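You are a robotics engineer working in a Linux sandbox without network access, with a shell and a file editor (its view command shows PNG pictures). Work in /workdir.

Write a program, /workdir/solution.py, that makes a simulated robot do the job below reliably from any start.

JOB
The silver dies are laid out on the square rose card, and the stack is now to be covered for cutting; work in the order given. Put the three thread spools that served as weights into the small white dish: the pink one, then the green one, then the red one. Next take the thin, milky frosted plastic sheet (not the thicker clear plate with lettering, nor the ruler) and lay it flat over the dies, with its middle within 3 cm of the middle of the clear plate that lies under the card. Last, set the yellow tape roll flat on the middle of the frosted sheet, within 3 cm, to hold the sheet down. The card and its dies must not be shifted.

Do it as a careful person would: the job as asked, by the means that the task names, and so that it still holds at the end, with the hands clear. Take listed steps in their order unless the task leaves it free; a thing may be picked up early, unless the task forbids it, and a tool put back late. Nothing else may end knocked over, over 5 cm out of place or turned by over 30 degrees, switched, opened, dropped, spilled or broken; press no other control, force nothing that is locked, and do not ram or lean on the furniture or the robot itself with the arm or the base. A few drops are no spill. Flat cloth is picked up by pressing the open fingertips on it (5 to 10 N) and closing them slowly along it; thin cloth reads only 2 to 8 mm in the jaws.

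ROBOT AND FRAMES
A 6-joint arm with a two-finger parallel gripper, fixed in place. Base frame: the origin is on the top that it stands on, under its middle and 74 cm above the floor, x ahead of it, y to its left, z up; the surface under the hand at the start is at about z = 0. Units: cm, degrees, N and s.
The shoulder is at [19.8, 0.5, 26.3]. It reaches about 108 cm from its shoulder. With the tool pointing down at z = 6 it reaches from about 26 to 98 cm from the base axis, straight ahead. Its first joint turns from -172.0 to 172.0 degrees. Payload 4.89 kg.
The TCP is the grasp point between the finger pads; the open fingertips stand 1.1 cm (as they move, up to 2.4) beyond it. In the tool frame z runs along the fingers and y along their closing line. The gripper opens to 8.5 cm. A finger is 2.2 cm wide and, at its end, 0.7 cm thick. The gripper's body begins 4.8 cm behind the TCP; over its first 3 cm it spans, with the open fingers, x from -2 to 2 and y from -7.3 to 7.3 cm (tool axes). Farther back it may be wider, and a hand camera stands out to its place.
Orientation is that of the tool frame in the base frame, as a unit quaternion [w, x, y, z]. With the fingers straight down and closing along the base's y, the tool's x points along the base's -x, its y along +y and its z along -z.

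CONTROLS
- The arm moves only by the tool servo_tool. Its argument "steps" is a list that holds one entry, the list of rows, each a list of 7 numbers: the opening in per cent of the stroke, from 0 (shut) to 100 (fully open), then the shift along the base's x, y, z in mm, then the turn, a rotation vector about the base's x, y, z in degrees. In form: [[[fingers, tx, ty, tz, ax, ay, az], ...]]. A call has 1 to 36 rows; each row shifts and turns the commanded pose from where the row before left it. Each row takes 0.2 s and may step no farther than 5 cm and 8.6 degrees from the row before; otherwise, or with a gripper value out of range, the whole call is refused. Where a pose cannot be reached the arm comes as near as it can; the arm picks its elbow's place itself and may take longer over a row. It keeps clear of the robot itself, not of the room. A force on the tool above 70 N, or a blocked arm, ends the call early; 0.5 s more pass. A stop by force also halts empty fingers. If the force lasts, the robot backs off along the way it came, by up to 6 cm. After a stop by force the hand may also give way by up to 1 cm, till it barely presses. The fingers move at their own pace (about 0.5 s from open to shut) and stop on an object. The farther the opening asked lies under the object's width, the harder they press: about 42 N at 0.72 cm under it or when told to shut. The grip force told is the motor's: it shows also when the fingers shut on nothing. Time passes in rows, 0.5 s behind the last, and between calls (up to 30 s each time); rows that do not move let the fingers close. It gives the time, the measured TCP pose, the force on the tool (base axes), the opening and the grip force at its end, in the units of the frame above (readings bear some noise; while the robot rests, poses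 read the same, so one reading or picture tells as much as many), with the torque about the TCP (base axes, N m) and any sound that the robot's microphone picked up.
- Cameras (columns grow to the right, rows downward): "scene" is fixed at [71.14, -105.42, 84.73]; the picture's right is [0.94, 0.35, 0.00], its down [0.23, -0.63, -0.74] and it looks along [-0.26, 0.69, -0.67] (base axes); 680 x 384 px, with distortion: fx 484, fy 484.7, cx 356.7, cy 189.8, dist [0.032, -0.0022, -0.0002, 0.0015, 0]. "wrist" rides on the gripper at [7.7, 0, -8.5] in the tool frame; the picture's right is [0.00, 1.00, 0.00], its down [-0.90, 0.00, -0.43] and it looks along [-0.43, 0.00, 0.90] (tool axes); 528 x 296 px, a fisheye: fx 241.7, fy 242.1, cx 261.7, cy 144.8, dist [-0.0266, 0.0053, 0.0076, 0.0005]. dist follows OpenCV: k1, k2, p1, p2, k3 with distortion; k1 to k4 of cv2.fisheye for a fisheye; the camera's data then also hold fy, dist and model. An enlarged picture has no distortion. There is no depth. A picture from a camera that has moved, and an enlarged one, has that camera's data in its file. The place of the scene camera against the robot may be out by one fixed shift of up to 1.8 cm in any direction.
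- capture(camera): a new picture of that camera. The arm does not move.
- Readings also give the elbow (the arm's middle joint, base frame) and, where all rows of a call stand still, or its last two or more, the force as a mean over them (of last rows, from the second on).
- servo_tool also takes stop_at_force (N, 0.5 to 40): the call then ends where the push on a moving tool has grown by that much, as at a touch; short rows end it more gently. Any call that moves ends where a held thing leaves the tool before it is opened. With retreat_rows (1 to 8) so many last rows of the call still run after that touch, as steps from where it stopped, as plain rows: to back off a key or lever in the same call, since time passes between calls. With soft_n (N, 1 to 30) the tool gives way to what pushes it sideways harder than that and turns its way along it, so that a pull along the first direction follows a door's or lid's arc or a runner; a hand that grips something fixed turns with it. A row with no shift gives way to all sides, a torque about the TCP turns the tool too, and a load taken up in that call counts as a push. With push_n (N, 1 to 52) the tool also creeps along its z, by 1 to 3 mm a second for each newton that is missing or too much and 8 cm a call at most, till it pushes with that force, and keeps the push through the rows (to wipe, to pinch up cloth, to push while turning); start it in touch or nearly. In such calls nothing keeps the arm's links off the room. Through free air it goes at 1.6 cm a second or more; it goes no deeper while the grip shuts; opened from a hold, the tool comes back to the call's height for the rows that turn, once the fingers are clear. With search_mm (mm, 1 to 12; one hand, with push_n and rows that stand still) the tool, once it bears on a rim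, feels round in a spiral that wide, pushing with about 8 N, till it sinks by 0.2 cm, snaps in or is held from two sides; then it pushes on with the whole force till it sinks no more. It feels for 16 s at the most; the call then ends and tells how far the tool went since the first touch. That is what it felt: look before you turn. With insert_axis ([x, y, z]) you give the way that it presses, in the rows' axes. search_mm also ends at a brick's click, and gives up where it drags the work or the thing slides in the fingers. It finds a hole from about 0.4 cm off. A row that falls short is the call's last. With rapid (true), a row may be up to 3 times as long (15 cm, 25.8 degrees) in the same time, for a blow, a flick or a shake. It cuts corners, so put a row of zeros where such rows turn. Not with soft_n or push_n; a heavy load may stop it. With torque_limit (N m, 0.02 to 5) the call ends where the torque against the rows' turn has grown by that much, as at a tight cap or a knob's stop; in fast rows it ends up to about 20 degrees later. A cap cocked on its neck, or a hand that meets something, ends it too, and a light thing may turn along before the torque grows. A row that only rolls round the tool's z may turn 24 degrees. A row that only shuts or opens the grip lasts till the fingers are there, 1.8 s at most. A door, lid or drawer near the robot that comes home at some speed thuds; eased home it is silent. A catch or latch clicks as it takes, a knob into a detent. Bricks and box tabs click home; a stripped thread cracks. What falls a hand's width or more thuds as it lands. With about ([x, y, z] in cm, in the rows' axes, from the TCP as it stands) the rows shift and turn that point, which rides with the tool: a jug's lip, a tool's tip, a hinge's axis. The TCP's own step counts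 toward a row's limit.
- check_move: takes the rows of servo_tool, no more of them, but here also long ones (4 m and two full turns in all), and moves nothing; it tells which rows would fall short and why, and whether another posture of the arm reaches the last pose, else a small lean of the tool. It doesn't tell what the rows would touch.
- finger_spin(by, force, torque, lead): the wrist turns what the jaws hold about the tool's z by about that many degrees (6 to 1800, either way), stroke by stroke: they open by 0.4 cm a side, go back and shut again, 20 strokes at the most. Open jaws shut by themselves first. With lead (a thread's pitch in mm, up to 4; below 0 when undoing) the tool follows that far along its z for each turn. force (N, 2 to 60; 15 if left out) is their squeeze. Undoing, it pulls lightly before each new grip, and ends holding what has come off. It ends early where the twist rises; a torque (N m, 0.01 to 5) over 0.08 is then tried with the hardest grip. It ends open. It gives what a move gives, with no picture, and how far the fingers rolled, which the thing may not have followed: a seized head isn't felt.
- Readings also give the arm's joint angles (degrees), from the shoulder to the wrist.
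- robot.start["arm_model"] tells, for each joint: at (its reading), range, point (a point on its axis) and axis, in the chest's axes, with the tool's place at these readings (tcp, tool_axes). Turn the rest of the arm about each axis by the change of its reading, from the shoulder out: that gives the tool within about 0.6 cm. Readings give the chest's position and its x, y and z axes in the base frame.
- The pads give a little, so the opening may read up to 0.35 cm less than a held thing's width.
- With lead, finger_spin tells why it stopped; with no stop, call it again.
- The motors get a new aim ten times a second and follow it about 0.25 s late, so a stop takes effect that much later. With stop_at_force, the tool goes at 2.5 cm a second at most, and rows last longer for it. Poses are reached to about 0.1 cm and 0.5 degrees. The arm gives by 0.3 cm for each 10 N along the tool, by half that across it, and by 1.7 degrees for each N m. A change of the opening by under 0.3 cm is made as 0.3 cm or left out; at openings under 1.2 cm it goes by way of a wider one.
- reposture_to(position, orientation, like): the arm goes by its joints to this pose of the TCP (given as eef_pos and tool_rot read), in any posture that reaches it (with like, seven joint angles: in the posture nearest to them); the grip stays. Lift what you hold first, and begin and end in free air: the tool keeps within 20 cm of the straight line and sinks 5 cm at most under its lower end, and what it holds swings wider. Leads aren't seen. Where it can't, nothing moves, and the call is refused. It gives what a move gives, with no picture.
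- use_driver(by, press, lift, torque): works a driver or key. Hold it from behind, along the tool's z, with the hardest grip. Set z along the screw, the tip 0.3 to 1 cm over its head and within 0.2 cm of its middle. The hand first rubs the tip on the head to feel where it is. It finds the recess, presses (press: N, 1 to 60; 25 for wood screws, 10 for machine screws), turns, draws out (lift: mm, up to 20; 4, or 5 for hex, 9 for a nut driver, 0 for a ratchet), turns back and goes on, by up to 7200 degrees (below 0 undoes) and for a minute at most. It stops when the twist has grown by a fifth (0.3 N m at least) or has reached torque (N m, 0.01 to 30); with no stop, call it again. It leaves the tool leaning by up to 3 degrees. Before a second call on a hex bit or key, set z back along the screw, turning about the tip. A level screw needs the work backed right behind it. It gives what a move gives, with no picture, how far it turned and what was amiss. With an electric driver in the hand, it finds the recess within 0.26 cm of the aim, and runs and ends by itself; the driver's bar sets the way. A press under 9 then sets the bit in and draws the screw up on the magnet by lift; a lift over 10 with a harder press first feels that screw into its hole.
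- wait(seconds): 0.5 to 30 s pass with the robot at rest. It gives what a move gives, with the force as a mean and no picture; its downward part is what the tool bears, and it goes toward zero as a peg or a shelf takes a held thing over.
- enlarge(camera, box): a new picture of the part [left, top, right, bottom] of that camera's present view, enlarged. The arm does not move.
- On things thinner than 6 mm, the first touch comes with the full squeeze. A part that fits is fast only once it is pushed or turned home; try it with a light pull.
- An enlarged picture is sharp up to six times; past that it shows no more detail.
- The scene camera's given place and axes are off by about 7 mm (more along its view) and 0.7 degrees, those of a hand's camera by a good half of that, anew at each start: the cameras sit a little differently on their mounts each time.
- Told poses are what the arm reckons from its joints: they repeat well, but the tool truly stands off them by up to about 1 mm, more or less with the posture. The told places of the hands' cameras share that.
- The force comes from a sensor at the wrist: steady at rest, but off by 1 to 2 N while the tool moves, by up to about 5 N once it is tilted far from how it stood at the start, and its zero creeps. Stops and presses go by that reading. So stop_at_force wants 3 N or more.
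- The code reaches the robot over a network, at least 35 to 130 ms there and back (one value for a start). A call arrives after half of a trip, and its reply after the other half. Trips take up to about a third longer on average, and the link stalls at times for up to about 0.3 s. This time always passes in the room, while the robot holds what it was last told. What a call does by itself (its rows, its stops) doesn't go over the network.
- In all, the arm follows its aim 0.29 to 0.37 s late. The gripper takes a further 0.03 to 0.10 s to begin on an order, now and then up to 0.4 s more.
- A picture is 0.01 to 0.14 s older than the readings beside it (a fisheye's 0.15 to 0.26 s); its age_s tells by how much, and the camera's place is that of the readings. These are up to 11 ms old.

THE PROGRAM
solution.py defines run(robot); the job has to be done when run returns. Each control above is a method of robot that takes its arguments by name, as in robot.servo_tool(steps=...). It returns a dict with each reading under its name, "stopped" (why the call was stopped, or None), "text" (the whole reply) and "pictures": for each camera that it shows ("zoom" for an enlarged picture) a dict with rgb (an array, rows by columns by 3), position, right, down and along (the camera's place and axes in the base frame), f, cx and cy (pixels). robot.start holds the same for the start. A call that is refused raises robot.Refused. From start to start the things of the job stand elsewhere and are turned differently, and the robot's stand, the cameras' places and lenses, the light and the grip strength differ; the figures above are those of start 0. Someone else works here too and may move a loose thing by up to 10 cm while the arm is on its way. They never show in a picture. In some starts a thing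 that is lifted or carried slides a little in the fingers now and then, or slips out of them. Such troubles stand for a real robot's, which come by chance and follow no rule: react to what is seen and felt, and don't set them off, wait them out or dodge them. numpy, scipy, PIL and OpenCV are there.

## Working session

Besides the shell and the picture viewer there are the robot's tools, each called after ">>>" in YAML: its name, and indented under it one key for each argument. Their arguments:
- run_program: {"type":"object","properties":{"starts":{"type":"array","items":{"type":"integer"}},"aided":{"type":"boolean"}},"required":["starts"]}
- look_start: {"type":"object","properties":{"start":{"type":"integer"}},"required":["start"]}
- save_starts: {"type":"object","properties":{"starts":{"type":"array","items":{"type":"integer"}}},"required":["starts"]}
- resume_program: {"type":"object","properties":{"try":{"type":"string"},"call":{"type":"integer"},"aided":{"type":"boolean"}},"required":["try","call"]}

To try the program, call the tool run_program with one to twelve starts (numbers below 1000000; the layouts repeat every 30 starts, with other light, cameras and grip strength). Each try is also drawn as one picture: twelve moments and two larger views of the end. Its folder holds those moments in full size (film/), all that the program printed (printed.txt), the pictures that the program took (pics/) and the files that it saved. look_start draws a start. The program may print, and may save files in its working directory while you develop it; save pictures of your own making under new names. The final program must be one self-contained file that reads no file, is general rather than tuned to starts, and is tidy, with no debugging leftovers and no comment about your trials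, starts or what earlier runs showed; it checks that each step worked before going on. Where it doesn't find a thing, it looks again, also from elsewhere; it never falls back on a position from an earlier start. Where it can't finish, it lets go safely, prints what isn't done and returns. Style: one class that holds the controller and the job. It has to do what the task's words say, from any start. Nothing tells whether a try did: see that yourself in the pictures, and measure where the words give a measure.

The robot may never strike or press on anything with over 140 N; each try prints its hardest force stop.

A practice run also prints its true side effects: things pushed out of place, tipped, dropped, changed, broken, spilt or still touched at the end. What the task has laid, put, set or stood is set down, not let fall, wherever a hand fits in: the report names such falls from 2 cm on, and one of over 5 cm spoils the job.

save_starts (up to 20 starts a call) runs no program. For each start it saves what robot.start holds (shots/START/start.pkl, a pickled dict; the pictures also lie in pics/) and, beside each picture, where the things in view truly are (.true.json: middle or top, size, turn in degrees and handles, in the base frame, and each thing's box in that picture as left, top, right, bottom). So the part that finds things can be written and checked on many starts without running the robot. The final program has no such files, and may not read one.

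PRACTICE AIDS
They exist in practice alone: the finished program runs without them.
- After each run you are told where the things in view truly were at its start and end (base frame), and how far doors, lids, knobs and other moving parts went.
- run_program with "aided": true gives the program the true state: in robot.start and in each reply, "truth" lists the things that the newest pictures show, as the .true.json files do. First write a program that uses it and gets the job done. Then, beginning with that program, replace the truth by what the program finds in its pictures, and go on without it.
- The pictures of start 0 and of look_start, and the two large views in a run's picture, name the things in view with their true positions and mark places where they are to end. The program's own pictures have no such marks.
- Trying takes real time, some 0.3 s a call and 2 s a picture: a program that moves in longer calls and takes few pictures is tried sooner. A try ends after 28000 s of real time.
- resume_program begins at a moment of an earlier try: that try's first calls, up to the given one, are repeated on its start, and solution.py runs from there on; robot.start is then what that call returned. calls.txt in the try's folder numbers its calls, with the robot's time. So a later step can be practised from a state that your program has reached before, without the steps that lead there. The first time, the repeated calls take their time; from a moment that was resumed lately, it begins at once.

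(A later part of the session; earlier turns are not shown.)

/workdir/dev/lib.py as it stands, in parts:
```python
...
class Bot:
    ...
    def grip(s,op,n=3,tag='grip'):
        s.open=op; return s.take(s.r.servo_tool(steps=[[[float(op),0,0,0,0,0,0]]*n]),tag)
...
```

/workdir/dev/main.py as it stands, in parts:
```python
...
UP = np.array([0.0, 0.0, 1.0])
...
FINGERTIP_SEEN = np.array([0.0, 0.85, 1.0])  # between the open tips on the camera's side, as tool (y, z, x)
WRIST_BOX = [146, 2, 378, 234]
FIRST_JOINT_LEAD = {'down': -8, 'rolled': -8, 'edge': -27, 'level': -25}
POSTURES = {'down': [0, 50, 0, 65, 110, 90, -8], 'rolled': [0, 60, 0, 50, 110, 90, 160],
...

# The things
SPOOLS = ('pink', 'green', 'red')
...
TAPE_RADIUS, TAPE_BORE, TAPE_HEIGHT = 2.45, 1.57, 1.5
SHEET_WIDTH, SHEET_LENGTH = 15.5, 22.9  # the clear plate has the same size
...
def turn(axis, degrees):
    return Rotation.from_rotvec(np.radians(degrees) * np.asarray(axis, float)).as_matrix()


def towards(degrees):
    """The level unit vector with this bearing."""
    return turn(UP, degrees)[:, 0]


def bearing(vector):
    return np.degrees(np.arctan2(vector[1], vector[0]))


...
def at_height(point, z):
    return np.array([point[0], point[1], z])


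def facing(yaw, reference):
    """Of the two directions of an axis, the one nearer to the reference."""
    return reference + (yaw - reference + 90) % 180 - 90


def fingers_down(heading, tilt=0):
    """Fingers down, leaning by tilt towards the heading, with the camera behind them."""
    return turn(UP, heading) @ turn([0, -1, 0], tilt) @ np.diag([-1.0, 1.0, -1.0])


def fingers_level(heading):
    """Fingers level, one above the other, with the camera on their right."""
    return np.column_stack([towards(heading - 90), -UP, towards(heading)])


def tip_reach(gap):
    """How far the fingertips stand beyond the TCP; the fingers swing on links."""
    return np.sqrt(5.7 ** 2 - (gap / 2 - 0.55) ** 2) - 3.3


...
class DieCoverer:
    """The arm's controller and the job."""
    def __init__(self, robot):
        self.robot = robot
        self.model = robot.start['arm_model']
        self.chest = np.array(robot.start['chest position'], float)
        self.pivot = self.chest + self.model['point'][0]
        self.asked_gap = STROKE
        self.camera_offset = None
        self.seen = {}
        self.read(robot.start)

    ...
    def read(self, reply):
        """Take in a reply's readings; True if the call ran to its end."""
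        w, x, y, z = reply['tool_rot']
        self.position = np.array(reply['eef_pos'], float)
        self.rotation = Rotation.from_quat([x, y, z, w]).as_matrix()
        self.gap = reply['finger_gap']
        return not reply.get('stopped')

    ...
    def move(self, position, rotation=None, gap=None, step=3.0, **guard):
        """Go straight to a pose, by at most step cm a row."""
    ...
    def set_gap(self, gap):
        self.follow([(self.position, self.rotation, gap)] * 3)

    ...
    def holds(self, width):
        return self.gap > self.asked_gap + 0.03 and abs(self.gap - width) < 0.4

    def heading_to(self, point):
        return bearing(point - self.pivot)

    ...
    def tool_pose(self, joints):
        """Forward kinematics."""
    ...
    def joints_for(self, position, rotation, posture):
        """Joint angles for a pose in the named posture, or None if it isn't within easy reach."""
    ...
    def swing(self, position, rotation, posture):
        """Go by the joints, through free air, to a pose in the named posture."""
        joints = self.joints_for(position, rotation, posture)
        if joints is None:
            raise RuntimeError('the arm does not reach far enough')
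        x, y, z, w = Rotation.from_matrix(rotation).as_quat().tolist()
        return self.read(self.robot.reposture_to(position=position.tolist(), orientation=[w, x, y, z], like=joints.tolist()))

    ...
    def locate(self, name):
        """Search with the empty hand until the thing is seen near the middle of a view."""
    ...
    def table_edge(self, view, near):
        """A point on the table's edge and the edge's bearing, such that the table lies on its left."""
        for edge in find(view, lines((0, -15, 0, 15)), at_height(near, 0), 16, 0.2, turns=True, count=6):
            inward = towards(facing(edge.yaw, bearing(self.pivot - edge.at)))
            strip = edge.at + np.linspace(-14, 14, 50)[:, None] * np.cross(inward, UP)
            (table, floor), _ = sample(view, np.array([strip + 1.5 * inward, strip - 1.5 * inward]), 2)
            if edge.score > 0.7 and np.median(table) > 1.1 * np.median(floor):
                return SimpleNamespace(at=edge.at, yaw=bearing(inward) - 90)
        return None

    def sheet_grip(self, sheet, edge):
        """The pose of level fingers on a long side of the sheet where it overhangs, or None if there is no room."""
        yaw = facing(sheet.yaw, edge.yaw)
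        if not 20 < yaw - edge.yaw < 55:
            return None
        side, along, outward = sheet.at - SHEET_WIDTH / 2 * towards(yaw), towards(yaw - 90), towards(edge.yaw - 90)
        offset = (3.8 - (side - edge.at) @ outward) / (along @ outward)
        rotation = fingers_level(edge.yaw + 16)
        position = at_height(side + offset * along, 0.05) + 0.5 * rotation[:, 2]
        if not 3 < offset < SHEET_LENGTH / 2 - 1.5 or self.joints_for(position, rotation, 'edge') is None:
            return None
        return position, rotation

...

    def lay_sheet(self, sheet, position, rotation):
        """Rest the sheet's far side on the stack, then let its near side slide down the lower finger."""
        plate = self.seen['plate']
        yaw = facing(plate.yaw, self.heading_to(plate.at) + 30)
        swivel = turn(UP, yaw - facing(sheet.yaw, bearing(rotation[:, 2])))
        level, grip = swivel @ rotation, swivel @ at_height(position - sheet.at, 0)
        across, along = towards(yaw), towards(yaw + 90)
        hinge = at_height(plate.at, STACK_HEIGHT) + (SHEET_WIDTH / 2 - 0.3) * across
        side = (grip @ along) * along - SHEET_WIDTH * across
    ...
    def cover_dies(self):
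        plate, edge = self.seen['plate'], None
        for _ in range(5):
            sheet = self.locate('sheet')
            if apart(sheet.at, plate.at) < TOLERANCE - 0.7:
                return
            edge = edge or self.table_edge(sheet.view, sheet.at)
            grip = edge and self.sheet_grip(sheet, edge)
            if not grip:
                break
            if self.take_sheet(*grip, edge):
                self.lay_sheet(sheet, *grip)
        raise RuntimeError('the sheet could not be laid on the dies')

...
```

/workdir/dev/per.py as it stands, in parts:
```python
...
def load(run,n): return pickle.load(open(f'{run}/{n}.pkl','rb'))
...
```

```bash
cd /workdir/dev && sed -n 276,425p main.py
```

```text
    def tool_pose(self, joints):
        """Forward kinematics."""
        position = self.chest + self.model['tcp']
        rotation = np.array(self.model['tool_axes'], float).T
        for angle, zero, point, axis in reversed(list(zip(joints, *(self.model[key] for key in ('at', 'point', 'axis'))))):
            swing = turn(axis, angle - zero)
            position = self.chest + point + swing @ (position - self.chest - point)
            rotation = swing @ rotation
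        return position, rotation

    def joints_for(self, position, rotation, posture):
        """Joint angles for a pose in the named posture, or None if it isn't within easy reach."""
        def miss(joints):
            reached, turned = self.tool_pose(joints)
            return np.r_[reached - position, 20 * (turned - rotation).ravel()]

        low, high = np.array(self.model['range'], float).T
        real = np.linalg.norm(self.model['axis'], axis=1) > 0
        low, high = np.where(real, low + 4, -1), np.where(real, high - 4, 1)
        low[3] += 6  # a stretched elbow is slow and soft
        seed = np.array(POSTURES[posture], float)
        seed[0] = self.heading_to(position) + FIRST_JOINT_LEAD[posture]
        fit = least_squares(miss, np.clip(seed, low, high), bounds=(low, high), max_nfev=40)
        return fit.x * real if np.linalg.norm(fit.fun) < 0.2 else None

    def swing(self, position, rotation, posture):
        """Go by the joints, through free air, to a pose in the named posture."""
        joints = self.joints_for(position, rotation, posture)
        if joints is None:
            raise RuntimeError('the arm does not reach far enough')
        x, y, z, w = Rotation.from_matrix(rotation).as_quat().tolist()
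        return self.read(self.robot.reposture_to(position=position.tolist(), orientation=[w, x, y, z], like=joints.tolist()))

    def least_tilt(self, pose_at, posture, tilts):
        """The first of the tilts at which the arm reaches pose_at(tilt)."""
        return next((tilt for tilt in tilts if self.joints_for(*pose_at(tilt), posture) is not None), tilts[-1])

    # ---------------------------------------------------------------- seeing

    def picture(self, camera='wrist'):
        """A new white-balanced view without distortion."""
        height, width = self.robot.start['pictures'][camera]['rgb'].shape[:2]
        box = WRIST_BOX if camera == 'wrist' else [0, 0, width, height]
        shot = self.robot.enlarge(camera=camera, box=box)['pictures']['zoom']
        rgb = shot['rgb'].astype(np.float32)
        whiteness = rgb.min(2)
        white = np.median(rgb[whiteness >= np.percentile(whiteness, 80)], axis=0)
        view = SimpleNamespace(rgb=rgb * (white.mean() / white), origin=np.array(shot['position'], float),
                               axes=np.array([shot['right'], shot['down'], shot['along']], float),
                               focal=shot['f'], centre=np.array([shot['cx'], shot['cy']]))
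        if camera == 'wrist':
            if self.camera_offset is None:
                self.camera_offset = self.measure_camera(view)
            if self.camera_offset is not None:
                view.origin = self.position + self.camera_offset @ view.axes
        return view

    def measure_camera(self, view):
        """The hand camera's true offset from the TCP, in its own axes, from where it sees the open fingertips."""
        if self.gap < STROKE - 0.2:
            return None
        frame = self.rotation[:, [1, 2, 0]]
        local = SimpleNamespace(**{**vars(view), 'origin': (view.origin - self.position) @ frame, 'axes': view.axes @ frame})
        tips = []
        for side in (-1, 1):
            end = (0, 0, side * 0.7, 0)
            outline = lines(*[(side * x, -1.6, side * x, 0) for x in (0, 0.2, 0.7)], end, end)
            tips += match(local, outline, FINGERTIP_SEEN + [side * self.gap / 2, 0, 0], 1.6, 0.025)
        if len(tips) < 2 or min(tip.score for tip in tips) < 0.45 or abs(tips[0].at[1] - tips[1].at[1]) > 0.3:
            return None
        scale = self.gap / apart(tips[0].at, tips[1].at)
        return local.axes @ (FINGERTIP_SEEN + scale * (local.origin - (tips[0].at + tips[1].at) / 2))

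    def look(self, target, ahead, aside=0):
        """Bring the empty hand over a place and take a view of it, the more slanted the farther ahead of the hand it lies."""
        def pose_at(tilt):
            rotation = fingers_down(self.heading_to(target) + aside, tilt)
            return at_height(target, 0) - rotation @ [-ahead, 0, 27], rotation

        self.rise(16)
        if self.asked_gap < STROKE:
            self.set_gap(STROKE)
        self.swing(*pose_at(self.least_tilt(pose_at, 'down', range(0, 50, 10))), 'down')
        return self.picture()

    def floor_at(self, point):
        """The height of what a thing stands on at this place."""
        plate, dish = self.seen.get('plate'), self.seen.get('dish')
        if plate and (np.abs((point - plate.at) @ turn(UP, plate.yaw))[:2] < [SHEET_WIDTH / 2, SHEET_LENGTH / 2]).all():
            return STACK_HEIGHT
        return DISH_FLOOR if dish and apart(point, dish.at) < DISH_RADIUS else 0.0

    def standing(self, view, outline, height, near, reach, cell, **options):
        """Matches of an outline that lies at a height over the floor, wherever that is."""
        found = find(view, outline, at_height(near, self.floor_at(near) + height), reach, cell, **options)
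        for hit in found:
            ray = hit.at - view.origin
            hit.at = hit.at + ray * (self.floor_at(hit.at) + height - hit.at[2]) / ray[2]
        return found

    def spool_tops(self, view, near, reach):
        found = self.standing(view, SPOOL_OUTLINE, SPOOL_HEIGHT, near, reach, 0.08, count=4)
        return [top for top in found if top.score > 0.5]

    def sightings(self, name, view, near, reach):
        """Where a view shows the named thing within reach of near, best first."""
        if name in SPOOLS:
            def thread(top):
                side = bearing(view.origin - top)
                return [top + 1.2 * towards(side + a) - depth * UP for a in (-30, 0, 30) for depth in (1.8, 2.3, 2.8, 3.3)]
            return [top for top in self.spool_tops(view, near, reach) if colour_share(view, thread(top.at), name) > 0.5]
        if name == 'dish':
            found = find(view, DISH_OUTLINE, at_height(near, DISH_RIM), reach, 0.15, count=3)
            return [d for d in found if d.score > 0.33 and colour_share(view, ring_points(d.at, DISH_RADIUS - 0.3), 'pale') > 0.5]
        if name == 'tape':
            found = self.standing(view, TAPE_OUTLINE, TAPE_HEIGHT, near, reach, 0.12, count=3)
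            return [t for t in found if t.score > 0.4 and colour_share(view, ring_points(t.at, 2.0), 'yellow') > 0.5]
        if name == 'plate':
            found = find(view, SHEET_OUTLINE, at_height(near, PLATE_HEIGHT), reach, 0.2, turns=True, count=2, bright=True)
            return [p for p in found if p.score > 0.38 and self.spool_tops(view, p.at, SHEET_LENGTH / 2)]
        # The sheet's rim is a light line over dark things and a faint step on the bare table. Its haze tells it from
        # the clear plates.
        plate = self.seen['plate']
        light, faint = (self.standing(view, SHEET_OUTLINE, 0.05, near, reach, 0.2, turns=True, count=2, bright=b) for b in (True, False))
        found = [s for s in light if s.score > 0.38] + [s for s in faint if s.score > 0.52 and is_pale(view, s.at)]
        return [s for s in found if haze(view, s) > (haze(plate.view, plate) + 0.025 if apart(s.at, plate.at) < 2 else 0)]

    def spot(self, name, near, reach, view=None):
        """The named thing as seen from where the hand is, or None."""
        found = self.sightings(name, view or self.picture(), near, reach)
        if found:
            self.seen[name] = found[0]
        return found[0] if found else None

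    def hints(self, name):
        """Rough places where the scene camera shows something like the named thing."""
        view, reach = self.picture('scene'), 65
        middle = view.origin - view.axes[2] * view.origin[2] / view.axes[2, 2]
        if name == 'plate':
            found = patches(view, 'magenta', middle, reach, 0.5)[:1]
        elif name in SPOOLS:
            found = [p for p in patches(view, name, middle + 2 * UP, reach, 0.15) if 2 < p.area < 25]
        elif name == 'sheet':
            found = match(view, SHEET_OUTLINE, middle, reach, 0.35, range(0, 180, 3), 30)
            found = [s for s in found if is_pale(view, s.at) and haze(view, s) > -0.005]
        else:
            outline, height = (DISH_OUTLINE, DISH_RIM) if name == 'dish' else (TAPE_OUTLINE, TAPE_HEIGHT)
            found = match(view, outline, middle + height * UP, reach, 0.22, count=8)
        return [hint.at for hint in found if self.in_range(hint.at)][:4]
```

```bash
cd /workdir/runs/015_start1 && ls && tail -n 75 log.txt | cut -c1-220; cat calls.txt | tail -n 50 | cut -c1-150
```

```text
calls.txt
film
film.png
log.txt
p001.pkl
p003.pkl
p004.pkl
p006.pkl
p008.pkl
p010.pkl
p013.pkl
p018.pkl
p021.pkl
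p029.pkl
p031.pkl
p033.pkl
p036.pkl
p041.pkl
p044.pkl
p052.pkl
p054.pkl
p056.pkl
p059.pkl
p064.pkl
p067.pkl
p075.pkl
p076.pkl
p078.pkl
p080.pkl
p088.pkl
p096.pkl
p104.pkl
p112.pkl
pics
printed.txt
solution.py
69 clear_spools/stand_spool/move 94.3 p [84.96, -19.7, 5.08] F [0.9, 1.0, -0.3] gap 2.75 STOP stopped in row 8: the force on the tool changed by as much as was aske
      SPOOLS [([87.7, -20.5, 2.9], 0), ([85.9, -22.6, 2.9], 0), ([85.0, -19.7, 2.9], 0)]
70 clear_spools/stand_spool/set_gap 95.9 p [84.96, -19.7, 5.08] F [0.7, 0.7, -0.7] gap 3.6 
71 clear_spools/stand_spool/rise/move 97.6 p [84.92, -19.76, 12.99] F [0.8, 0.8, -0.4] gap 3.6 
72 spools_in_dish/locate/look/rise/move 98.7 p [84.93, -19.75, 16.05] F [0.3, 1.5, -0.6] gap 3.6 
73 clear_spools/spools_in_dish/locate/look/set_gap 100.4 p [84.94, -19.76, 15.96] F [0.1, 0.7, -0.4] gap 8.53 
74 clear_spools/spools_in_dish/locate/look/swing 102.0 p [78.37, -19.01, 27.08] F [0.6, 1.3, -1.1] gap 8.53 
75 clear_spools/spools_in_dish/locate/look/picture PIC wrist
      find 5.6 [ 85.83 -20.86]0:0.58 [ 94.2  -32.31]0:0.26 [ 87.64 -19.82]0:0.18
   see dish [(array([ 85.83, -20.86,   3.45]), 0.0, 0.58)]
      find 1.4 [ 87.46 -20.35]0:0.88 [ 85.6  -22.45]0:0.87 [ 84.79 -19.53]0:0.78 [ 88.01 -21.23]0:0.17
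76 cover_dies/locate/places_to_look/hints/picture PIC scene
77 cover_dies/locate/look/swing 106.4 p [13.27, -78.88, 27.04] F [0.6, 1.0, -1.1] gap 8.53 
78 cover_dies/locate/look/picture PIC wrist
      find 11.4 [ 14.87 -75.64]129:0.17 [  5.86 -79.05]0:0.11
      find 11.4 [ 10.24 -80.16]0:0.21 [  0.93 -79.89]178:0.16
   see sheet []
79 cover_dies/locate/look/swing 110.5 p [27.61, -60.11, 26.99] F [0.0, 0.8, 0.1] gap 8.53 
80 cover_dies/locate/look/picture PIC wrist
      find 11.4 [ 27.72 -60.69]38:0.45 [ 18.71 -56.47]179:0.17
      find 11.4 [ 27.72 -60.7 ]38:0.69 [ 18.9  -56.47]180:0.33
   see sheet [(array([ 27.72, -60.69,   0.05]), 38.0, 0.45), (array([ 27.72, -60.7 ,   0.05]), 38.0, 0.69)]
      find 15.0 [ 42.49 -67.99]89:0.80 [ 31.56 -67.95]90:0.72 [ 24.9  -67.93]90:0.72 [ 17.5  -67.92]90:0.62 [ 33.3  -55.25]38:0.49 [ 37.61 -60.67]38:0.45
81 cover_dies/take_sheet/set_gap 116.3 p [27.57, -60.2, 26.98] F [-0.2, 0.8, 0.1] gap 3.8 
82 _run_code/cover_dies/take_sheet/swing 119.3 p [20.82, -71.31, 14.1] F [-0.3, 1.1, -2.9] gap 3.8 
83 cover_dies/take_sheet/move 125.4 p [20.81, -71.29, 1.51] F [-1.7, 0.1, -1.3] gap 3.8 STOP stopped in row 8: the force on the tool changed by as much as was aske
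84 cover_dies/take_sheet/move 126.3 p [20.81, -71.26, 1.51] F [-1.1, -0.5, -0.1] gap 3.8 
85 cover_dies/locate/look/rise/move 128.7 p [20.83, -71.29, 16.0] F [-1.3, 1.2, -2.8] gap 3.8 
86 cover_dies/locate/look/set_gap 130.4 p [20.83, -71.28, 15.97] F [-1.3, 1.3, -2.8] gap 8.47 
87 cover_dies/locate/look/swing 133.4 p [27.01, -58.84, 27.1] F [0.0, 1.5, -0.7] gap 8.47 
88 cover_dies/locate/look/picture PIC wrist
      find 11.4 [ 27.68 -60.74]38:0.43 [ 18.67 -56.51]180:0.16
      find 11.4 [ 27.68 -60.74]38:0.66 [ 18.71 -56.51]180:0.32
   see sheet [(array([ 27.68, -60.74,   0.05]), 38.0, 0.43), (array([ 27.68, -60.74,   0.05]), 38.0, 0.66)]
89 cover_dies/take_sheet/set_gap 137.4 p [27.0, -58.83, 27.07] F [0.2, 1.2, -1.0] gap 3.75 
90 _run_code/cover_dies/take_sheet/swing 140.4 p [20.71, -71.36, 14.06] F [-1.3, 0.3, -1.5] gap 3.75 
91 cover_dies/take_sheet/move 146.5 p [20.75, -71.27, 1.51] F [-0.5, 0.1, -2.0] gap 3.75 STOP stopped in row 8: the force on the tool changed by as much as was aske
92 cover_dies/take_sheet/move 147.4 p [20.75, -71.26, 1.53] F [-0.5, 0.3, -1.9] gap 3.75 
93 cover_dies/locate/look/rise/move 149.8 p [20.76, -71.28, 16.07] F [-1.2, 1.2, -2.8] gap 3.75 
94 cover_dies/locate/look/set_gap 151.5 p [20.76, -71.27, 16.03] F [-1.3, 1.1, -2.7] gap 8.53 
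95 cover_dies/locate/look/swing 154.5 p [27.03, -58.86, 27.06] F [0.8, 0.2, -1.0] gap 8.53 
96 cover_dies/locate/look/picture PIC wrist
      find 11.4 [ 27.71 -60.74]38:0.44 [ 18.71 -56.49]180:0.17
      find 11.4 [ 27.71 -60.74]38:0.67 [ 18.75 -56.5 ]180:0.32
   see sheet [(array([ 27.71, -60.74,   0.05]), 38.0, 0.44), (array([ 27.71, -60.74,   0.05]), 38.0, 0.67)]
97 cover_dies/take_sheet/set_gap 158.2 p [27.02, -58.86, 27.03] F [1.2, 0.0, -1.1] gap 3.8 
98 _run_code/cover_dies/take_sheet/swing 161.3 p [20.73, -71.31, 14.05] F [-1.4, 1.0, -2.7] gap 3.8 
99 cover_dies/take_sheet/move 167.4 p [20.83, -71.33, 1.51] F [-0.8, -0.4, -0.5] gap 3.8 STOP stopped in row 8: the force on the tool changed by as much as was aske
100 cover_dies/take_sheet/move 168.5 p [20.81, -71.2, 1.53] F [-0.5, -0.4, -1.8] gap 3.8 
101 cover_dies/locate/look/rise/move 170.8 p [20.8, -71.23, 16.01] F [-0.5, -0.2, -2.7] gap 3.8 
102 cover_dies/locate/look/set_gap 172.5 p [20.8, -71.23, 15.99] F [-0.7, -0.1, -3.2] gap 8.47 
103 cover_dies/locate/look/swing 175.6 p [27.04, -58.86, 27.04] F [0.0, 0.5, -0.9] gap 8.47 
104 cover_dies/locate/look/picture PIC wrist
      find 11.4 [ 27.7  -60.73]38:0.43 [ 18.68 -56.47]179:0.16
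      find 11.4 [ 27.7  -60.73]38:0.67 [ 18.74 -56.48]180:0.32
   see sheet [(array([ 27.7 , -60.73,   0.05]), 38.0, 0.43), (array([ 27.7 , -60.73,   0.05]), 38.0, 0.67)]
105 cover_dies/take_sheet/set_gap 179.7 p [27.03, -58.87, 27.05] F [-0.2, 0.7, -0.9] gap 3.8 
106 _run_code/cover_dies/take_sheet/swing 182.6 p [20.8, -71.31, 14.09] F [-0.3, 0.3, -2.3] gap 3.8 
107 cover_dies/take_sheet/move 188.8 p [20.77, -71.26, 1.51] F [-0.3, 0.6, -1.0] gap 3.8 STOP stopped in row 8: the force on the tool changed by as much as was aske
108 cover_dies/take_sheet/move 189.8 p [20.77, -71.26, 1.52] F [-0.6, 0.5, -1.5] gap 3.8 
109 cover_dies/locate/look/rise/move 192.1 p [20.77, -71.31, 15.99] F [-0.5, -0.1, -2.7] gap 3.8 
110 cover_dies/locate/look/set_gap 193.8 p [20.78, -71.29, 16.01] F [-0.8, -0.2, -2.7] gap 8.47 
111 cover_dies/locate/look/swing 196.8 p [27.05, -58.87, 27.11] F [-0.2, 1.0, -1.2] gap 8.47 
112 cover_dies/locate/look/picture PIC wrist
      find 11.4 [ 27.75 -60.68]38:0.42 [ 18.76 -56.45]180:0.16
      find 11.4 [ 27.75 -60.69]38:0.66 [ 18.78 -56.45]0:0.32
   see sheet [(array([ 27.75, -60.68,   0.05]), 38.5, 0.42), (array([ 27.75, -60.69,   0.05]), 38.5, 0.66)]
113 cover_dies/take_sheet/set_gap 200.8 p [27.03, -58.87, 27.08] F [-0.3, 1.0, -1.3] gap 3.88 
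114 _run_code/cover_dies/take_sheet/swing 203.8 p [20.94, -71.32, 14.08] F [-0.1, 0.8, -2.7] gap 3.88 
115 cover_dies/take_sheet/move 209.8 p [20.93, -71.25, 1.52] F [-2.4, 0.1, -1.8] gap 3.88 STOP stopped in row 8: the force on the tool changed by as much as was aske
116 cover_dies/take_sheet/move 210.8 p [20.93, -71.22, 1.55] F [-2.1, -0.4, -1.6] gap 3.88 
117 let_go/move 211.7 p [20.94, -71.23, 2.05] F [-1.2, 0.4, -3.1] gap 3.88 
118 let_go/set_gap 213.2 p [20.94, -71.21, 2.03] F [-0.6, 0.2, -2.8] gap 5.88 
119 let_go/rise/move 215.8 p [20.96, -71.27, 20.0] F [-0.7, 0.1, -3.1] gap 5.88 
offset [  0.16  -3.29 -11.57] cpu 21.528421352
70 95.9 s servo_tool
71 97.6 s servo_tool
72 98.7 s servo_tool
73 100.4 s servo_tool
74 102.0 s reposture_to
75 102.2 s enlarge
76 102.5 s enlarge
77 106.4 s reposture_to
78 106.6 s enlarge
79 110.5 s reposture_to
80 110.7 s enlarge
81 116.3 s servo_tool
82 119.3 s reposture_to
83 125.4 s servo_tool
84 126.3 s servo_tool
85 128.7 s servo_tool
86 130.4 s servo_tool
87 133.4 s reposture_to
88 133.6 s enlarge
89 137.4 s servo_tool
90 140.4 s reposture_to
91 146.5 s servo_tool
92 147.4 s servo_tool
93 149.8 s servo_tool
94 151.5 s servo_tool
95 154.5 s reposture_to
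96 154.7 s enlarge
97 158.2 s servo_tool
98 161.3 s reposture_to
99 167.4 s servo_tool
100 168.5 s servo_tool
101 170.8 s servo_tool
102 172.5 s servo_tool
103 175.6 s reposture_to
104 175.7 s enlarge
105 179.7 s servo_tool
106 182.6 s reposture_to
107 188.8 s servo_tool
108 189.8 s servo_tool
109 192.1 s servo_tool
110 193.8 s servo_tool
111 196.8 s reposture_to
112 197.0 s enlarge
113 200.8 s servo_tool
114 203.8 s reposture_to
115 209.8 s servo_tool
116 210.8 s servo_tool
117 211.7 s servo_tool
118 213.2 s servo_tool
119 215.8 s servo_tool
```

```bash
cd /workdir/dev && python3 - <<'E'
s=open('main.py').read()
a=s.index("    def sheet_grip(self, sheet, edge):"); b=s.index("    def lay_sheet(")
new='''    def sheet_grip(self, sheet, edge, clearance):
        """Entry point and pose for level fingers on the sheet's overhanging long side, or None if there is no room."""
        yaw = facing(sheet.yaw, edge.yaw)
        if not 20 < yaw - edge.yaw < 55:
            return None
        side, along, outward = sheet.at - SHEET_WIDTH / 2 * towards(yaw), towards(yaw - 90), towards(edge.yaw - 90)
        for slant in (16, 14, 12):
            rotation = fingers_level(edge.yaw + slant)
            overhang = clearance - rotation @ HAND_CORNER @ outward
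            offset = (overhang - (side - edge.at) @ outward) / (along @ outward)
            position = at_height(side + offset * along, 0.05) + 0.5 * rotation[:, 2]
            entry = position - 4 / np.cos(np.radians(yaw - edge.yaw)) * towards(edge.yaw)
            if 3 < offset < SHEET_LENGTH / 2 - 1.5 and self.joints_for(entry, rotation, 'edge') is not None:
                return entry, position, rotation
        return None

    def take_sheet(self, entry, position, rotation, edge):
        """Slide the level fingers over and under the overhanging corner, pinch it and bring it in over the table."""
        self.set_gap(3.8)
        self.swing(entry + 14 * UP, rotation, 'edge')
        if self.move(entry, rotation, step=2, stop_at_force=8) and self.move(position, rotation, step=1, stop_at_force=6):
            self.set_gap(0)
            if self.holds(0.08):
                self.move(position + 4 * UP, rotation, step=1)
                self.move(position + 10 * UP + turn(UP, edge.yaw) @ [3, 9, 0], rotation, step=1.5)
                return self.holds(0.08)
        self.move(at_height(entry, self.position[2]), gap=3.8, step=1)
        return False

'''
s=s[:a]+new+s[b:]
s=s.replace("if edge.score > 0.7 and np.median","if edge.score > 0.55 and np.median")
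s=s.replace("WRIST_BOX = [","HAND_CORNER = np.array([-5.4, 0.0, -7.8])  # what stands out most opposite the camera, from the pinched edge\nWRIST_BOX = [")
s=s.replace("""        for _ in range(5):
            sheet = self.locate('sheet')""","""        for attempt in range(5):
            sheet = self.locate('sheet')""")
s=s.replace("grip = edge and self.sheet_grip(sheet, edge)","grip = edge and self.sheet_grip(sheet, edge, 1.2 + 0.3 * attempt)")
s=s.replace("self.lay_sheet(sheet, *grip)","self.lay_sheet(sheet, *grip[1:])")
s=s.replace("        self.seen = {}\n","        self.slot_heading = 0\n        self.seen = {}\n")
open('main.py','w').write(s)
E
cat > t_grip.py <<'E'
import pickle,numpy as np,main as M
from types import SimpleNamespace as N
np.set_printoptions(precision=2,suppress=True)
st=pickle.load(open('/workdir/shots/0/start.pkl','rb'))
j=M.DieCoverer(N(start=st))
for dx in (-5,0,5):
  for e in (-67.9,-68.4,-68.8):
    for cl in (1.2,1.5):
      g=j.sheet_grip(N(at=np.array([22.6+dx,-61,0.05]),yaw=38),N(at=np.array([20,e,0]),yaw=0),cl)
      print(dx,e,cl,g and (g[0],g[1],round(M.bearing(g[2][:,2]))))
E
python3 t_grip.py; cat main.py hook.py > ../solution.py
```

```text
-5 -67.9 1.2 (array([ 11.87, -72.  ,   0.05]), array([ 16.95, -72.  ,   0.05]), 16)
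-5 -67.9 1.5 (array([ 12.11, -72.3 ,   0.05]), array([ 17.18, -72.3 ,   0.05]), 16)
-5 -68.4 1.2 (array([ 12.26, -72.5 ,   0.05]), array([ 17.34, -72.5 ,   0.05]), 16)
-5 -68.4 1.5 (array([ 12.75, -73.13,   0.05]), array([ 17.82, -73.13,   0.05]), 14)
-5 -68.8 1.2 (array([ 12.83, -73.23,   0.05]), array([ 17.9 , -73.23,   0.05]), 14)
-5 -68.8 1.5 None
0 -67.9 1.2 (array([ 16.87, -72.  ,   0.05]), array([ 21.95, -72.  ,   0.05]), 16)
0 -67.9 1.5 (array([ 17.11, -72.3 ,   0.05]), array([ 22.18, -72.3 ,   0.05]), 16)
0 -68.4 1.2 (array([ 17.26, -72.5 ,   0.05]), array([ 22.34, -72.5 ,   0.05]), 16)
0 -68.4 1.5 (array([ 17.5 , -72.8 ,   0.05]), array([ 22.57, -72.8 ,   0.05]), 16)
0 -68.8 1.2 (array([ 17.58, -72.9 ,   0.05]), array([ 22.65, -72.9 ,   0.05]), 16)
0 -68.8 1.5 (array([ 17.81, -73.2 ,   0.05]), array([ 22.89, -73.2 ,   0.05]), 16)
5 -67.9 1.2 (array([ 21.87, -72.  ,   0.05]), array([ 26.95, -72.  ,   0.05]), 16)
5 -67.9 1.5 (array([ 22.11, -72.3 ,   0.05]), array([ 27.18, -72.3 ,   0.05]), 16)
5 -68.4 1.2 (array([ 22.26, -72.5 ,   0.05]), array([ 27.34, -72.5 ,   0.05]), 16)
5 -68.4 1.5 (array([ 22.5 , -72.8 ,   0.05]), array([ 27.57, -72.8 ,   0.05]), 16)
5 -68.8 1.2 (array([ 22.58, -72.9 ,   0.05]), array([ 27.65, -72.9 ,   0.05]), 16)
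5 -68.8 1.5 (array([ 22.81, -73.2 ,   0.05]), array([ 27.89, -73.2 ,   0.05]), 16)
```

>>> run_program:
  starts: [1,12,8]
  aided: true

```text
start 1: the program ran to its end; ended at 162 s after 101 calls; force stops 0; side effects: none; picture: runs/016_start1/film.png
truly, at the start (base frame, cm): thread spool middle [67.7, -48.3, 2.8], turned 0.0 degrees; small white dish middle [86.0, -21.0, 1.8], turned 7.0 degrees; thread spool middle [74.1, -50.7, 2.8], turned 0.0 degrees; thread spool middle [71.3, -41.0, 2.8], turned 0.0 degrees; frosted plastic shim middle [27.6, -61.0, 0.0], turned 38.0 degrees; stack of plate, topper and dies top [69.9, -48.2, 0.7], turned -1.0 degrees; washi tape roll middle [93.5, -35.9, 0.8], turned 18.0 degrees; clear grid ruler middle [32.6, -36.5, 0.1], turned 113.0 degrees; blue ball stylus middle [55.8, -20.6, 0.5], turned 3.0 degrees
truly, at the end (base frame, cm): thread spool middle [87.7, -20.5, 2.9], turned 27.0 degrees; small white dish middle [86.1, -21.0, 1.8], turned 7.0 degrees; thread spool middle [85.7, -22.5, 2.9], turned 52.0 degrees; thread spool middle [85.0, -19.8, 2.9], turned -16.0 degrees; frosted plastic shim middle [70.9, -48.5, 0.7], turned -7.0 degrees; stack of plate, topper and dies top [69.9, -48.2, 0.7], turned -1.0 degrees; washi tape roll middle [93.5, -35.9, 0.8], turned 18.0 degrees; leaf trio die middle [75.6, -42.4, 0.6], turned -2.0 degrees; single rose die middle [71.5, -40.9, 0.6], turned -2.0 degrees; rosebud die middle [74.8, -45.8, 0.6], turned -2.0 degrees; rose and bud die middle [73.9, -50.6, 0.6], turned -2.0 degrees; pink rose topper card middle [69.9, -46.1, 0.6], turned -2.0 degrees; pink silicone mat middle [68.7, -44.2, 0.1], turned 0.0 degrees; scored cutting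 plate middle [69.9, -48.2, 0.4], turned -1.0 degrees; double rose die middle [65.7, -42.2, 0.6], turned -2.0 degrees; rose spray die middle [67.9, -48.0, 0.6], turned -2.0 degrees
Not done: setting the tape roll on the sheet (the arm does not reach far enough).

start 12: the program ran to its end; ended at 166 s after 100 calls; force stops 0; side effects: none; picture: runs/016_start12/film.png
truly, at the start (base frame, cm): thread spool middle [62.7, -48.3, 2.8], turned 0.0 degrees; small white dish middle [88.2, -14.1, 1.8], turned -4.0 degrees; thread spool middle [69.1, -50.7, 2.8], turned 0.0 degrees; thread spool middle [66.3, -41.0, 2.8], turned 0.0 degrees; frosted plastic shim middle [22.6, -61.0, 0.0], turned 38.0 degrees; stack of plate, topper and dies top [64.9, -48.2, 0.7], turned -1.0 degrees; washi tape roll middle [94.5, -34.4, 0.8], turned -178.0 degrees; smooth top plate middle [-5.5, -58.5, 0.2], turned 89.0 degrees; clear grid ruler middle [27.6, -36.5, 0.1], turned 113.0 degrees
truly, at the end (base frame, cm): thread spool middle [89.9, -13.5, 2.9], turned 33.0 degrees; small white dish middle [88.3, -14.1, 1.8], turned -4.0 degrees; thread spool middle [88.1, -15.6, 2.9], turned 65.0 degrees; thread spool middle [87.1, -13.1, 2.9], turned -12.0 degrees; frosted plastic shim middle [65.5, -48.4, 0.7], turned -5.0 degrees; stack of plate, topper and dies top [64.9, -48.2, 0.7], turned -1.0 degrees; washi tape roll middle [94.5, -34.4, 0.8], turned -178.0 degrees; leaf trio die middle [70.6, -42.4, 0.6], turned -2.0 degrees; rosebud die middle [69.8, -45.8, 0.6], turned -2.0 degrees; single rose die middle [66.4, -41.0, 0.6], turned -2.0 degrees; rose and bud die middle [68.8, -50.6, 0.6], turned -2.0 degrees; pink rose topper card middle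 [64.9, -46.1, 0.6], turned -2.0 degrees; pink silicone mat middle [63.7, -44.2, 0.1], turned 0.0 degrees; scored cutting plate middle [64.9, -48.2, 0.4], turned -1.0 degrees; double rose die middle [60.7, -42.2, 0.6], turned -2.0 degrees; rose spray die middle [62.9, -48.1, 0.6], turned -2.0 degrees
Not done: setting the tape roll on the sheet (the arm does not reach far enough).

start 8: the program ran to its end; ended at 158 s after 98 calls; force stops 0; side effects: none; picture: runs/016_start8/film.png
truly, at the start (base frame, cm): thread spool middle [57.7, -48.3, 2.8], turned 0.0 degrees; small white dish middle [67.7, -16.1, 1.8], turned 147.0 degrees; thread spool middle [64.1, -50.7, 2.8], turned 0.0 degrees; thread spool middle [61.3, -41.0, 2.8], turned 0.0 degrees; frosted plastic shim middle [17.6, -61.0, 0.0], turned 38.0 degrees; stack of plate, topper and dies top [59.9, -48.2, 0.7], turned -1.0 degrees; washi tape roll middle [85.3, -52.1, 0.8], turned -38.0 degrees; clear grid ruler middle [22.6, -36.5, 0.1], turned 113.0 degrees
truly, at the end (base frame, cm): thread spool middle [69.4, -15.5, 2.9], turned 30.0 degrees; small white dish middle [67.7, -16.1, 1.8], turned 147.0 degrees; thread spool middle [67.4, -17.5, 2.9], turned 58.0 degrees; thread spool middle [66.6, -14.7, 2.9], turned -7.0 degrees; frosted plastic shim middle [59.9, -47.9, 0.7], turned -3.0 degrees; stack of plate, topper and dies top [59.9, -48.2, 0.7], turned -1.0 degrees; washi tape roll middle [85.3, -52.1, 0.8], turned -38.0 degrees; leaf trio die middle [65.6, -42.4, 0.6], turned -2.0 degrees; rosebud die middle [64.8, -45.8, 0.6], turned -2.0 degrees; rose and bud die middle [63.9, -50.6, 0.6], turned -2.0 degrees; single rose die middle [61.4, -41.0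, 0.6], turned -2.0 degrees; pink rose topper card middle [59.9, -46.1, 0.6], turned -2.0 degrees; scored cutting plate middle [59.9, -48.2, 0.4], turned -1.0 degrees; pink silicone mat middle [58.7, -44.2, 0.1], turned 0.0 degrees; rose spray die middle [57.9, -48.0, 0.6], turned -2.0 degrees; brown non-stick liner middle [56.6, -47.6, 0.0], turned 0.0 degrees
Not done: setting the tape roll on the sheet (the arm does not reach far enough).
```

```bash
cd /workdir/dev && tail -n 42 ../runs/016_start8/log.txt | cut -c1-200; cat > t_tape.py <<'E'
import pickle,numpy as np,main as M
from main import *
from types import SimpleNamespace as N
np.set_printoptions(precision=2,suppress=True)
st=pickle.load(open('/workdir/shots/0/start.pkl','rb'))
print(st['arm_model']['range'])
j=M.DieCoverer(N(start=st))
for top in ([85.3,-52.1,1.5],[94.5,-34.4,1.5],[96,-50,1.5],[70,-48,2.2],[50,-50,1.5]):
    top=np.array(top); heading=j.heading_to(top)+10
    for tilt in range(10,65,10):
        rotation = fingers_down(heading, tilt) @ turn(UP, 180)
        tips = top + (0.25 - TAPE_HEIGHT + 0.44 * np.sin(np.radians(tilt))) * UP
        p=tips - rotation @ [-0.66, 0, tip_reach(2 * TAPE_RADIUS)]
        print(top,tilt,j.joints_for(p,rotation,'rolled'),j.joints_for(p+12*UP-5*rotation[:,2],rotation,'rolled'))
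E
python3 t_tape.py; grep -n tilt ../runs/013_start14/log.txt
```

```text
      find 11.4 [ 17.72 -60.87]38:0.53 [ 21.95 -66.2 ]38:0.20
      find 11.4 [ 17.71 -60.86]38:0.84 [  8.87 -56.66]180:0.36
   see sheet [(array([ 17.72, -60.87,   0.05]), 38.0, 0.53), (array([ 17.71, -60.86,   0.05]), 38.0, 0.84)]
      find 15.0 [ 32.49 -68.08]89:0.86 [ 14.26 -68.05]90:0.81 [ 24.8  -68.07]90:0.80 [  7.31 -68.11]90:0.66 [ 21.92 -53.67]38:0.61 [ 26.2  -59.04]38:0.60
78 cover_dies/take_sheet/set_gap 111.5 p [19.79, -58.73, 27.0] F [-0.5, 0.5, 0.3] gap 3.8 
79 _run_code/cover_dies/take_sheet/swing 114.5 p [11.95, -71.84, 14.05] F [-3.4, -0.6, 2.1] gap 3.8 
80 cover_dies/take_sheet/move 120.8 p [12.0, -71.77, 0.09] F [-3.9, -1.2, 2.0] gap 3.8 
81 cover_dies/take_sheet/move 123.6 p [17.04, -72.0, 0.0] F [-4.0, -1.0, 1.7] gap 3.8 
82 cover_dies/take_sheet/set_gap 125.2 p [17.04, -71.99, 0.03] F [-4.1, -1.8, 4.5] gap 0.08 
      MOVED frosted plastic shim ([17.6, -60.9, 0.0], 38.0, 0)
83 cover_dies/take_sheet/move 126.9 p [17.08, -71.92, 3.96] F [-3.6, -1.3, 1.2] gap 0.08 
      MOVED frosted plastic shim ([17.7, -60.9, 3.9], 38.0, 0)
84 cover_dies/take_sheet/move 129.2 p [20.31, -62.96, 10.08] F [-3.3, -0.9, 1.5] gap 0.08 
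      MOVED frosted plastic shim ([21.0, -51.9, 10.1], 38.0, 0)
85 _run_code/cover_dies/lay_sheet/swing 131.5 p [52.47, -56.2, 11.98] F [-2.3, -0.7, 0.9] gap 0.08 
      MOVED frosted plastic shim ([60.0, -48.1, 12.0], -2.0, 0)
86 cover_dies/lay_sheet/move 133.7 p [52.95, -56.23, 8.35] F [-0.8, -0.5, 1.3] gap 0.08 
      MOVED frosted plastic shim ([60.1, -48.1, 6.1], -1.0, 18)
87 cover_dies/lay_sheet/move 135.6 p [52.99, -56.23, 5.56] F [-0.7, -0.4, 1.2] gap 0.08 
      MOVED frosted plastic shim ([60.1, -48.1, 3.3], -1.0, 18)
88 cover_dies/lay_sheet 136.7 p [53.06, -56.19, 5.77] F [-0.7, -0.9, 1.0] gap 1.48 
      MOVED frosted plastic shim ([60.1, -48.0, 2.9], -1.0, 17)
89 cover_dies/lay_sheet 139.4 p [53.69, -56.43, 6.0] F [-0.7, -0.9, 1.0] gap 5.0 
      MOVED frosted plastic shim ([60.0, -48.0, 2.3], -1.0, 12)
90 cover_dies/lay_sheet 141.8 p [53.87, -56.32, 4.68] F [0.4, -0.8, 1.4] gap 5.0 
      MOVED frosted plastic shim ([60.2, -48.0, 1.6], -2.0, 7)
91 cover_dies/lay_sheet/move 147.1 p [49.22, -56.09, 4.64] F [0.0, -1.0, 1.1] gap 5.0 
      MOVED frosted plastic shim ([59.9, -47.9, 0.7], -3.0, 0)
92 cover_dies/lay_sheet/move 149.4 p [46.76, -56.05, 18.99] F [-0.3, -0.6, 1.5] gap 5.0 
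93 cover_dies/locate/look/set_gap 150.9 p [46.76, -56.06, 19.0] F [-0.3, -0.7, 1.2] gap 8.52 
94 cover_dies/locate/look/swing 154.6 p [58.53, -46.79, 26.98] F [0.2, 0.2, -0.3] gap 8.52 
95 cover_dies/locate/look/picture PIC wrist
      find 11.4 [ 59.85 -47.86]177:0.96 [ 59.59 -55.79]179:0.45
      find 11.4 [ 59.83 -47.85]177:0.97 [ 59.53 -55.87]178:0.52
   see sheet [(array([ 59.85, -47.86,   0.75]), 177.0, 0.96), (array([ 59.59, -55.79,   0.75]), 179.0, 0.45)]
96 weigh_down/locate/places_to_look/hints/picture PIC scene
97 weigh_down/locate/look/swing 158.4 p [76.59, -45.52, 25.2] F [1.0, 0.2, 0.3] gap 8.52 
      MOVED leaf trio die ([65.6, -42.4, 0.6], -2.0, 0)
98 weigh_down/locate/look/picture PIC wrist
      find 2.5 [ 85.56 -51.99]0:0.75 [ 84.75 -51.55]0:0.40 [ 85.19 -51.15]0:0.30
   see tape [(array([ 85.56, -51.99,   1.5 ]), 0.0, 0.75)]
offset [  0.02  -3.53 -10.55] cpu 13.975302181
[[-170.0, 170.0], [-95.0, 112.0], [0.0, 0.0], [2.0, 164.0], [-66.0, 273.0], [-170.0, 170.0], [-175.0, 175.0]]
[ 85.3 -52.1   1.5] 10 None None
[ 85.3 -52.1   1.5] 20 None [-43.6   58.75  -0.    45.43 123.16  83.14 160.76]
[ 85.3 -52.1   1.5] 30 None None
[ 85.3 -52.1   1.5] 40 None None
[ 85.3 -52.1   1.5] 50 None None
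[ 85.3 -52.1   1.5] 60 None None
[ 94.5 -34.4   1.5] 10 None None
[ 94.5 -34.4   1.5] 20 None [-31.56  58.79  -0.    45.37 123.16  83.09 160.7 ]
[ 94.5 -34.4   1.5] 30 None None
[ 94.5 -34.4   1.5] 40 None None
[ 94.5 -34.4   1.5] 50 None None
[ 94.5 -34.4   1.5] 60 None None
[ 96.  -50.    1.5] 10 None None
[ 96.  -50.    1.5] 20 None None
[ 96.  -50.    1.5] 30 None None
[ 96.  -50.    1.5] 40 None None
[ 96.  -50.    1.5] 50 None None
[ 96.  -50.    1.5] 60 None None
[ 70.  -48.    2.2] 10 None None
[ 70.  -48.    2.2] 20 None None
[ 70.  -48.    2.2] 30 None None
[ 70.  -48.    2.2] 40 None None
[ 70.  -48.    2.2] 50 None None
[ 70.  -48.    2.2] 60 None None
[ 50.  -50.    1.5] 10 None None
[ 50.  -50.    1.5] 20 None None
[ 50.  -50.    1.5] 30 None None
[ 50.  -50.    1.5] 40 None None
[ 50.  -50.    1.5] 50 None None
[ 50.  -50.    1.5] 60 None None
113:tilt 10 [-33.6   64.13   0.    56.79 130.34  86.63 160.49]
```

```bash
cd /workdir/dev && cat > t_tape2.py <<'E'
import pickle,numpy as np,main as M,time
from main import *
from types import SimpleNamespace as N
np.set_printoptions(precision=2,suppress=True)
st=pickle.load(open('/workdir/shots/0/start.pkl','rb'))
print(st['arm_model'])
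j=M.DieCoverer(N(start=st))
ls=M.least_squares
def ls2(*a,**k):
    r=ls(*a,**k); print('   ',r.nfev,r.x,np.linalg.norm(r.fun),r.status); return r
M.least_squares=ls2
for top in ([85.3,-52.1,1.5],[70,-48,2.2]):
    top=np.array(top); heading=j.heading_to(top)+10
    for tilt in range(10,45,10):
        rotation = fingers_down(heading, tilt) @ turn(UP, 180)
        tips = top + (0.25 - TAPE_HEIGHT + 0.44 * np.sin(np.radians(tilt))) * UP
        p=tips - rotation @ [-0.66, 0, tip_reach(2 * TAPE_RADIUS)]
        print(top,tilt,j.joints_for(p,rotation,'rolled'))
E
python3 t_tape2.py
```

```text
{'at': [-87.81, 13.89, 0.0, 103.4, 117.32, 90.03, -87.81], 'range': [[-170.0, 170.0], [-95.0, 112.0], [0.0, 0.0], [2.0, 164.0], [-66.0, 273.0], [-170.0, 170.0], [-175.0, 175.0]], 'point': [[6.0, 0.0, 0.0], [19.79, 0.53, 0.0], [19.79, 0.53, 0.0], [7.09, -10.17, 41.26], [8.42, -44.98, 23.28], [21.11, -44.49, 23.28], [21.49, -54.49, 13.29]], 'axis': [[0.0, 0.0, 1.0], [0.9993, 0.0382, 0.0], [0.0, 0.0, 0.0], [0.9993, 0.0382, 0.0], [-0.9993, -0.0382, 0.0], [-0.0382, 0.9993, -0.0004], [-0.0005, -0.0005, -1.0]], 'slides': [False, False, False, False, False, False, False], 'tcp': [21.48, -54.5, -0.92], 'tool_axes': [[-1.0, 0.0, 0.0005], [0.0, 1.0, -0.0005], [-0.0005, -0.0005, -1.0]]}
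    40 [-42.41  77.25   0.99  28.96 116.47  86.56 161.13] 0.9076667636174626 0
[ 85.3 -52.1   1.5] 10 None
    40 [-43.31  72.24  -0.99  43.75 135.07  83.14 160.87] 0.42832843059379017 0
[ 85.3 -52.1   1.5] 20 None
    40 [-44.27  70.57  -0.99  52.3  150.55  79.61 161.14] 0.44917124467748704 0
[ 85.3 -52.1   1.5] 30 None
    40 [-45.28  70.57   0.99  58.3  165.21  76.03 162.08] 0.9740079515965276 0
[ 85.3 -52.1   1.5] 40 None
    40 [-47.48  56.22  -0.99  71.66 135.88  86.65 159.68] 0.9299894956568746 0
[ 70.  -48.    2.2] 10 None
    40 [-48.56  54.29  -0.99  79.35 149.26  83.29 159.26] 1.7156801686629959 0
[ 70.  -48.    2.2] 20 None
    40 [-49.97  54.44   0.99  85.92 164.76  79.11 159.2 ] 2.0176903720195507 0
[ 70.  -48.    2.2] 30 None
    40 [-51.11  55.35   0.99  87.85 172.67  75.63 159.34] 4.279062519352449 0
[ 70.  -48.    2.2] 40 None
```

```bash
cd /workdir/dev && python3 - <<'E'
s=open('main.py').read()
a=s.index("    def joints_for("); b=s.index("    def swing(")
new='''    def joints_for(self, position, rotation, posture):
        """Joint angles for a pose in the named posture, or None if it isn't within easy reach."""
        def miss(angles):
            joints[real] = angles
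            reached, turned = self.tool_pose(joints)
            return np.r_[reached - position, 20 * (turned - rotation).ravel()]

        joints = np.array(POSTURES[posture], float)
        joints[0] += self.heading_to(position)
        real = np.linalg.norm(self.model['axis'], axis=1) > 0
        low, high = (np.array(self.model['range']) + [4, -4]).T
        low[3] += 6  # a stretched elbow is slow and soft
        limits = low[real], high[real]
        fit = least_squares(miss, np.clip(joints[real], *limits), bounds=limits, max_nfev=40)
        return joints if np.linalg.norm(miss(fit.x)) < 0.2 else None

'''
s=s[:a]+new+s[b:]
a=s.index("FIRST_JOINT_LEAD = "); b=s.index("# The things")
s=s[:a]+'''# Rough joint angles of the arm's postures; the first is counted from the heading of the TCP.
POSTURES = {'down': [-8, 50, 0, 65, 110, 90, -8], 'rolled': [-8, 60, 0, 50, 110, 90, 160],
            'edge': [-27, 70, 0, 40, 30, 25, 90], 'level': [-25, 46, 0, 95, 51, -44, 90]}

'''+s[b:]
open('main.py','w').write(s)
E
python3 t_tape2.py | tail -n +2; python3 t_grip.py | head -7;  cat main.py hook.py > ../solution.py
```

```text
    10 [-42.2   80.6   22.01 112.08  86.78 161.37] 7.07106692996108e-06 1
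[ 85.3 -52.1   1.5] 10 [-42.2   80.6    0.    22.01 112.08  86.78 161.37]
    7 [-43.16  73.04  42.03 133.96  83.33 161.25] 7.0710669166534e-06 1
[ 85.3 -52.1   1.5] 20 [-43.16  73.04   0.    42.03 133.96  83.33 161.25]
    6 [-44.16  70.39  53.31 152.04  79.74 161.73] 7.071066926867977e-06 1
[ 85.3 -52.1   1.5] 30 [-44.16  70.39   0.    53.31 152.04  79.74 161.73]
    7 [-45.16  70.46  60.24 168.61  76.15 162.91] 7.071066929999844e-06 1
[ 85.3 -52.1   1.5] 40 [-45.16  70.46   0.    60.24 168.61  76.15 162.91]
    6 [-47.51  55.35  74.4  139.12  86.49 159.64] 7.071066930330319e-06 1
[ 70.  -48.    2.2] 10 [-47.51  55.35   0.    74.4  139.12  86.49 159.64]
    6 [-48.79  53.72  83.18 155.55  82.66 159.28] 7.0710669318282165e-06 1
[ 70.  -48.    2.2] 20 [-48.79  53.72   0.    83.18 155.55  82.66 159.28]
    7 [-50.14  54.04  89.87 171.85  78.61 159.57] 7.071066929583895e-06 1
[ 70.  -48.    2.2] 30 [-50.14  54.04   0.    89.87 171.85  78.61 159.57]
    7 [-51.52  56.28  94.37 187.97  74.45 160.63] 7.071066929103494e-06 1
[ 70.  -48.    2.2] 40 [-51.52  56.28   0.    94.37 187.97  74.45 160.63]
-5 -67.9 1.2 (array([ 11.87, -72.  ,   0.05]), array([ 16.95, -72.  ,   0.05]), 16)
-5 -67.9 1.5 (array([ 12.11, -72.3 ,   0.05]), array([ 17.18, -72.3 ,   0.05]), 16)
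-5 -68.4 1.2 (array([ 12.26, -72.5 ,   0.05]), array([ 17.34, -72.5 ,   0.05]), 16)
-5 -68.4 1.5 (array([ 12.75, -73.13,   0.05]), array([ 17.82, -73.13,   0.05]), 14)
-5 -68.8 1.2 (array([ 12.83, -73.23,   0.05]), array([ 17.9 , -73.23,   0.05]), 14)
-5 -68.8 1.5 None
0 -67.9 1.2 (array([ 16.87, -72.  ,   0.05]), array([ 21.95, -72.  ,   0.05]), 16)
```

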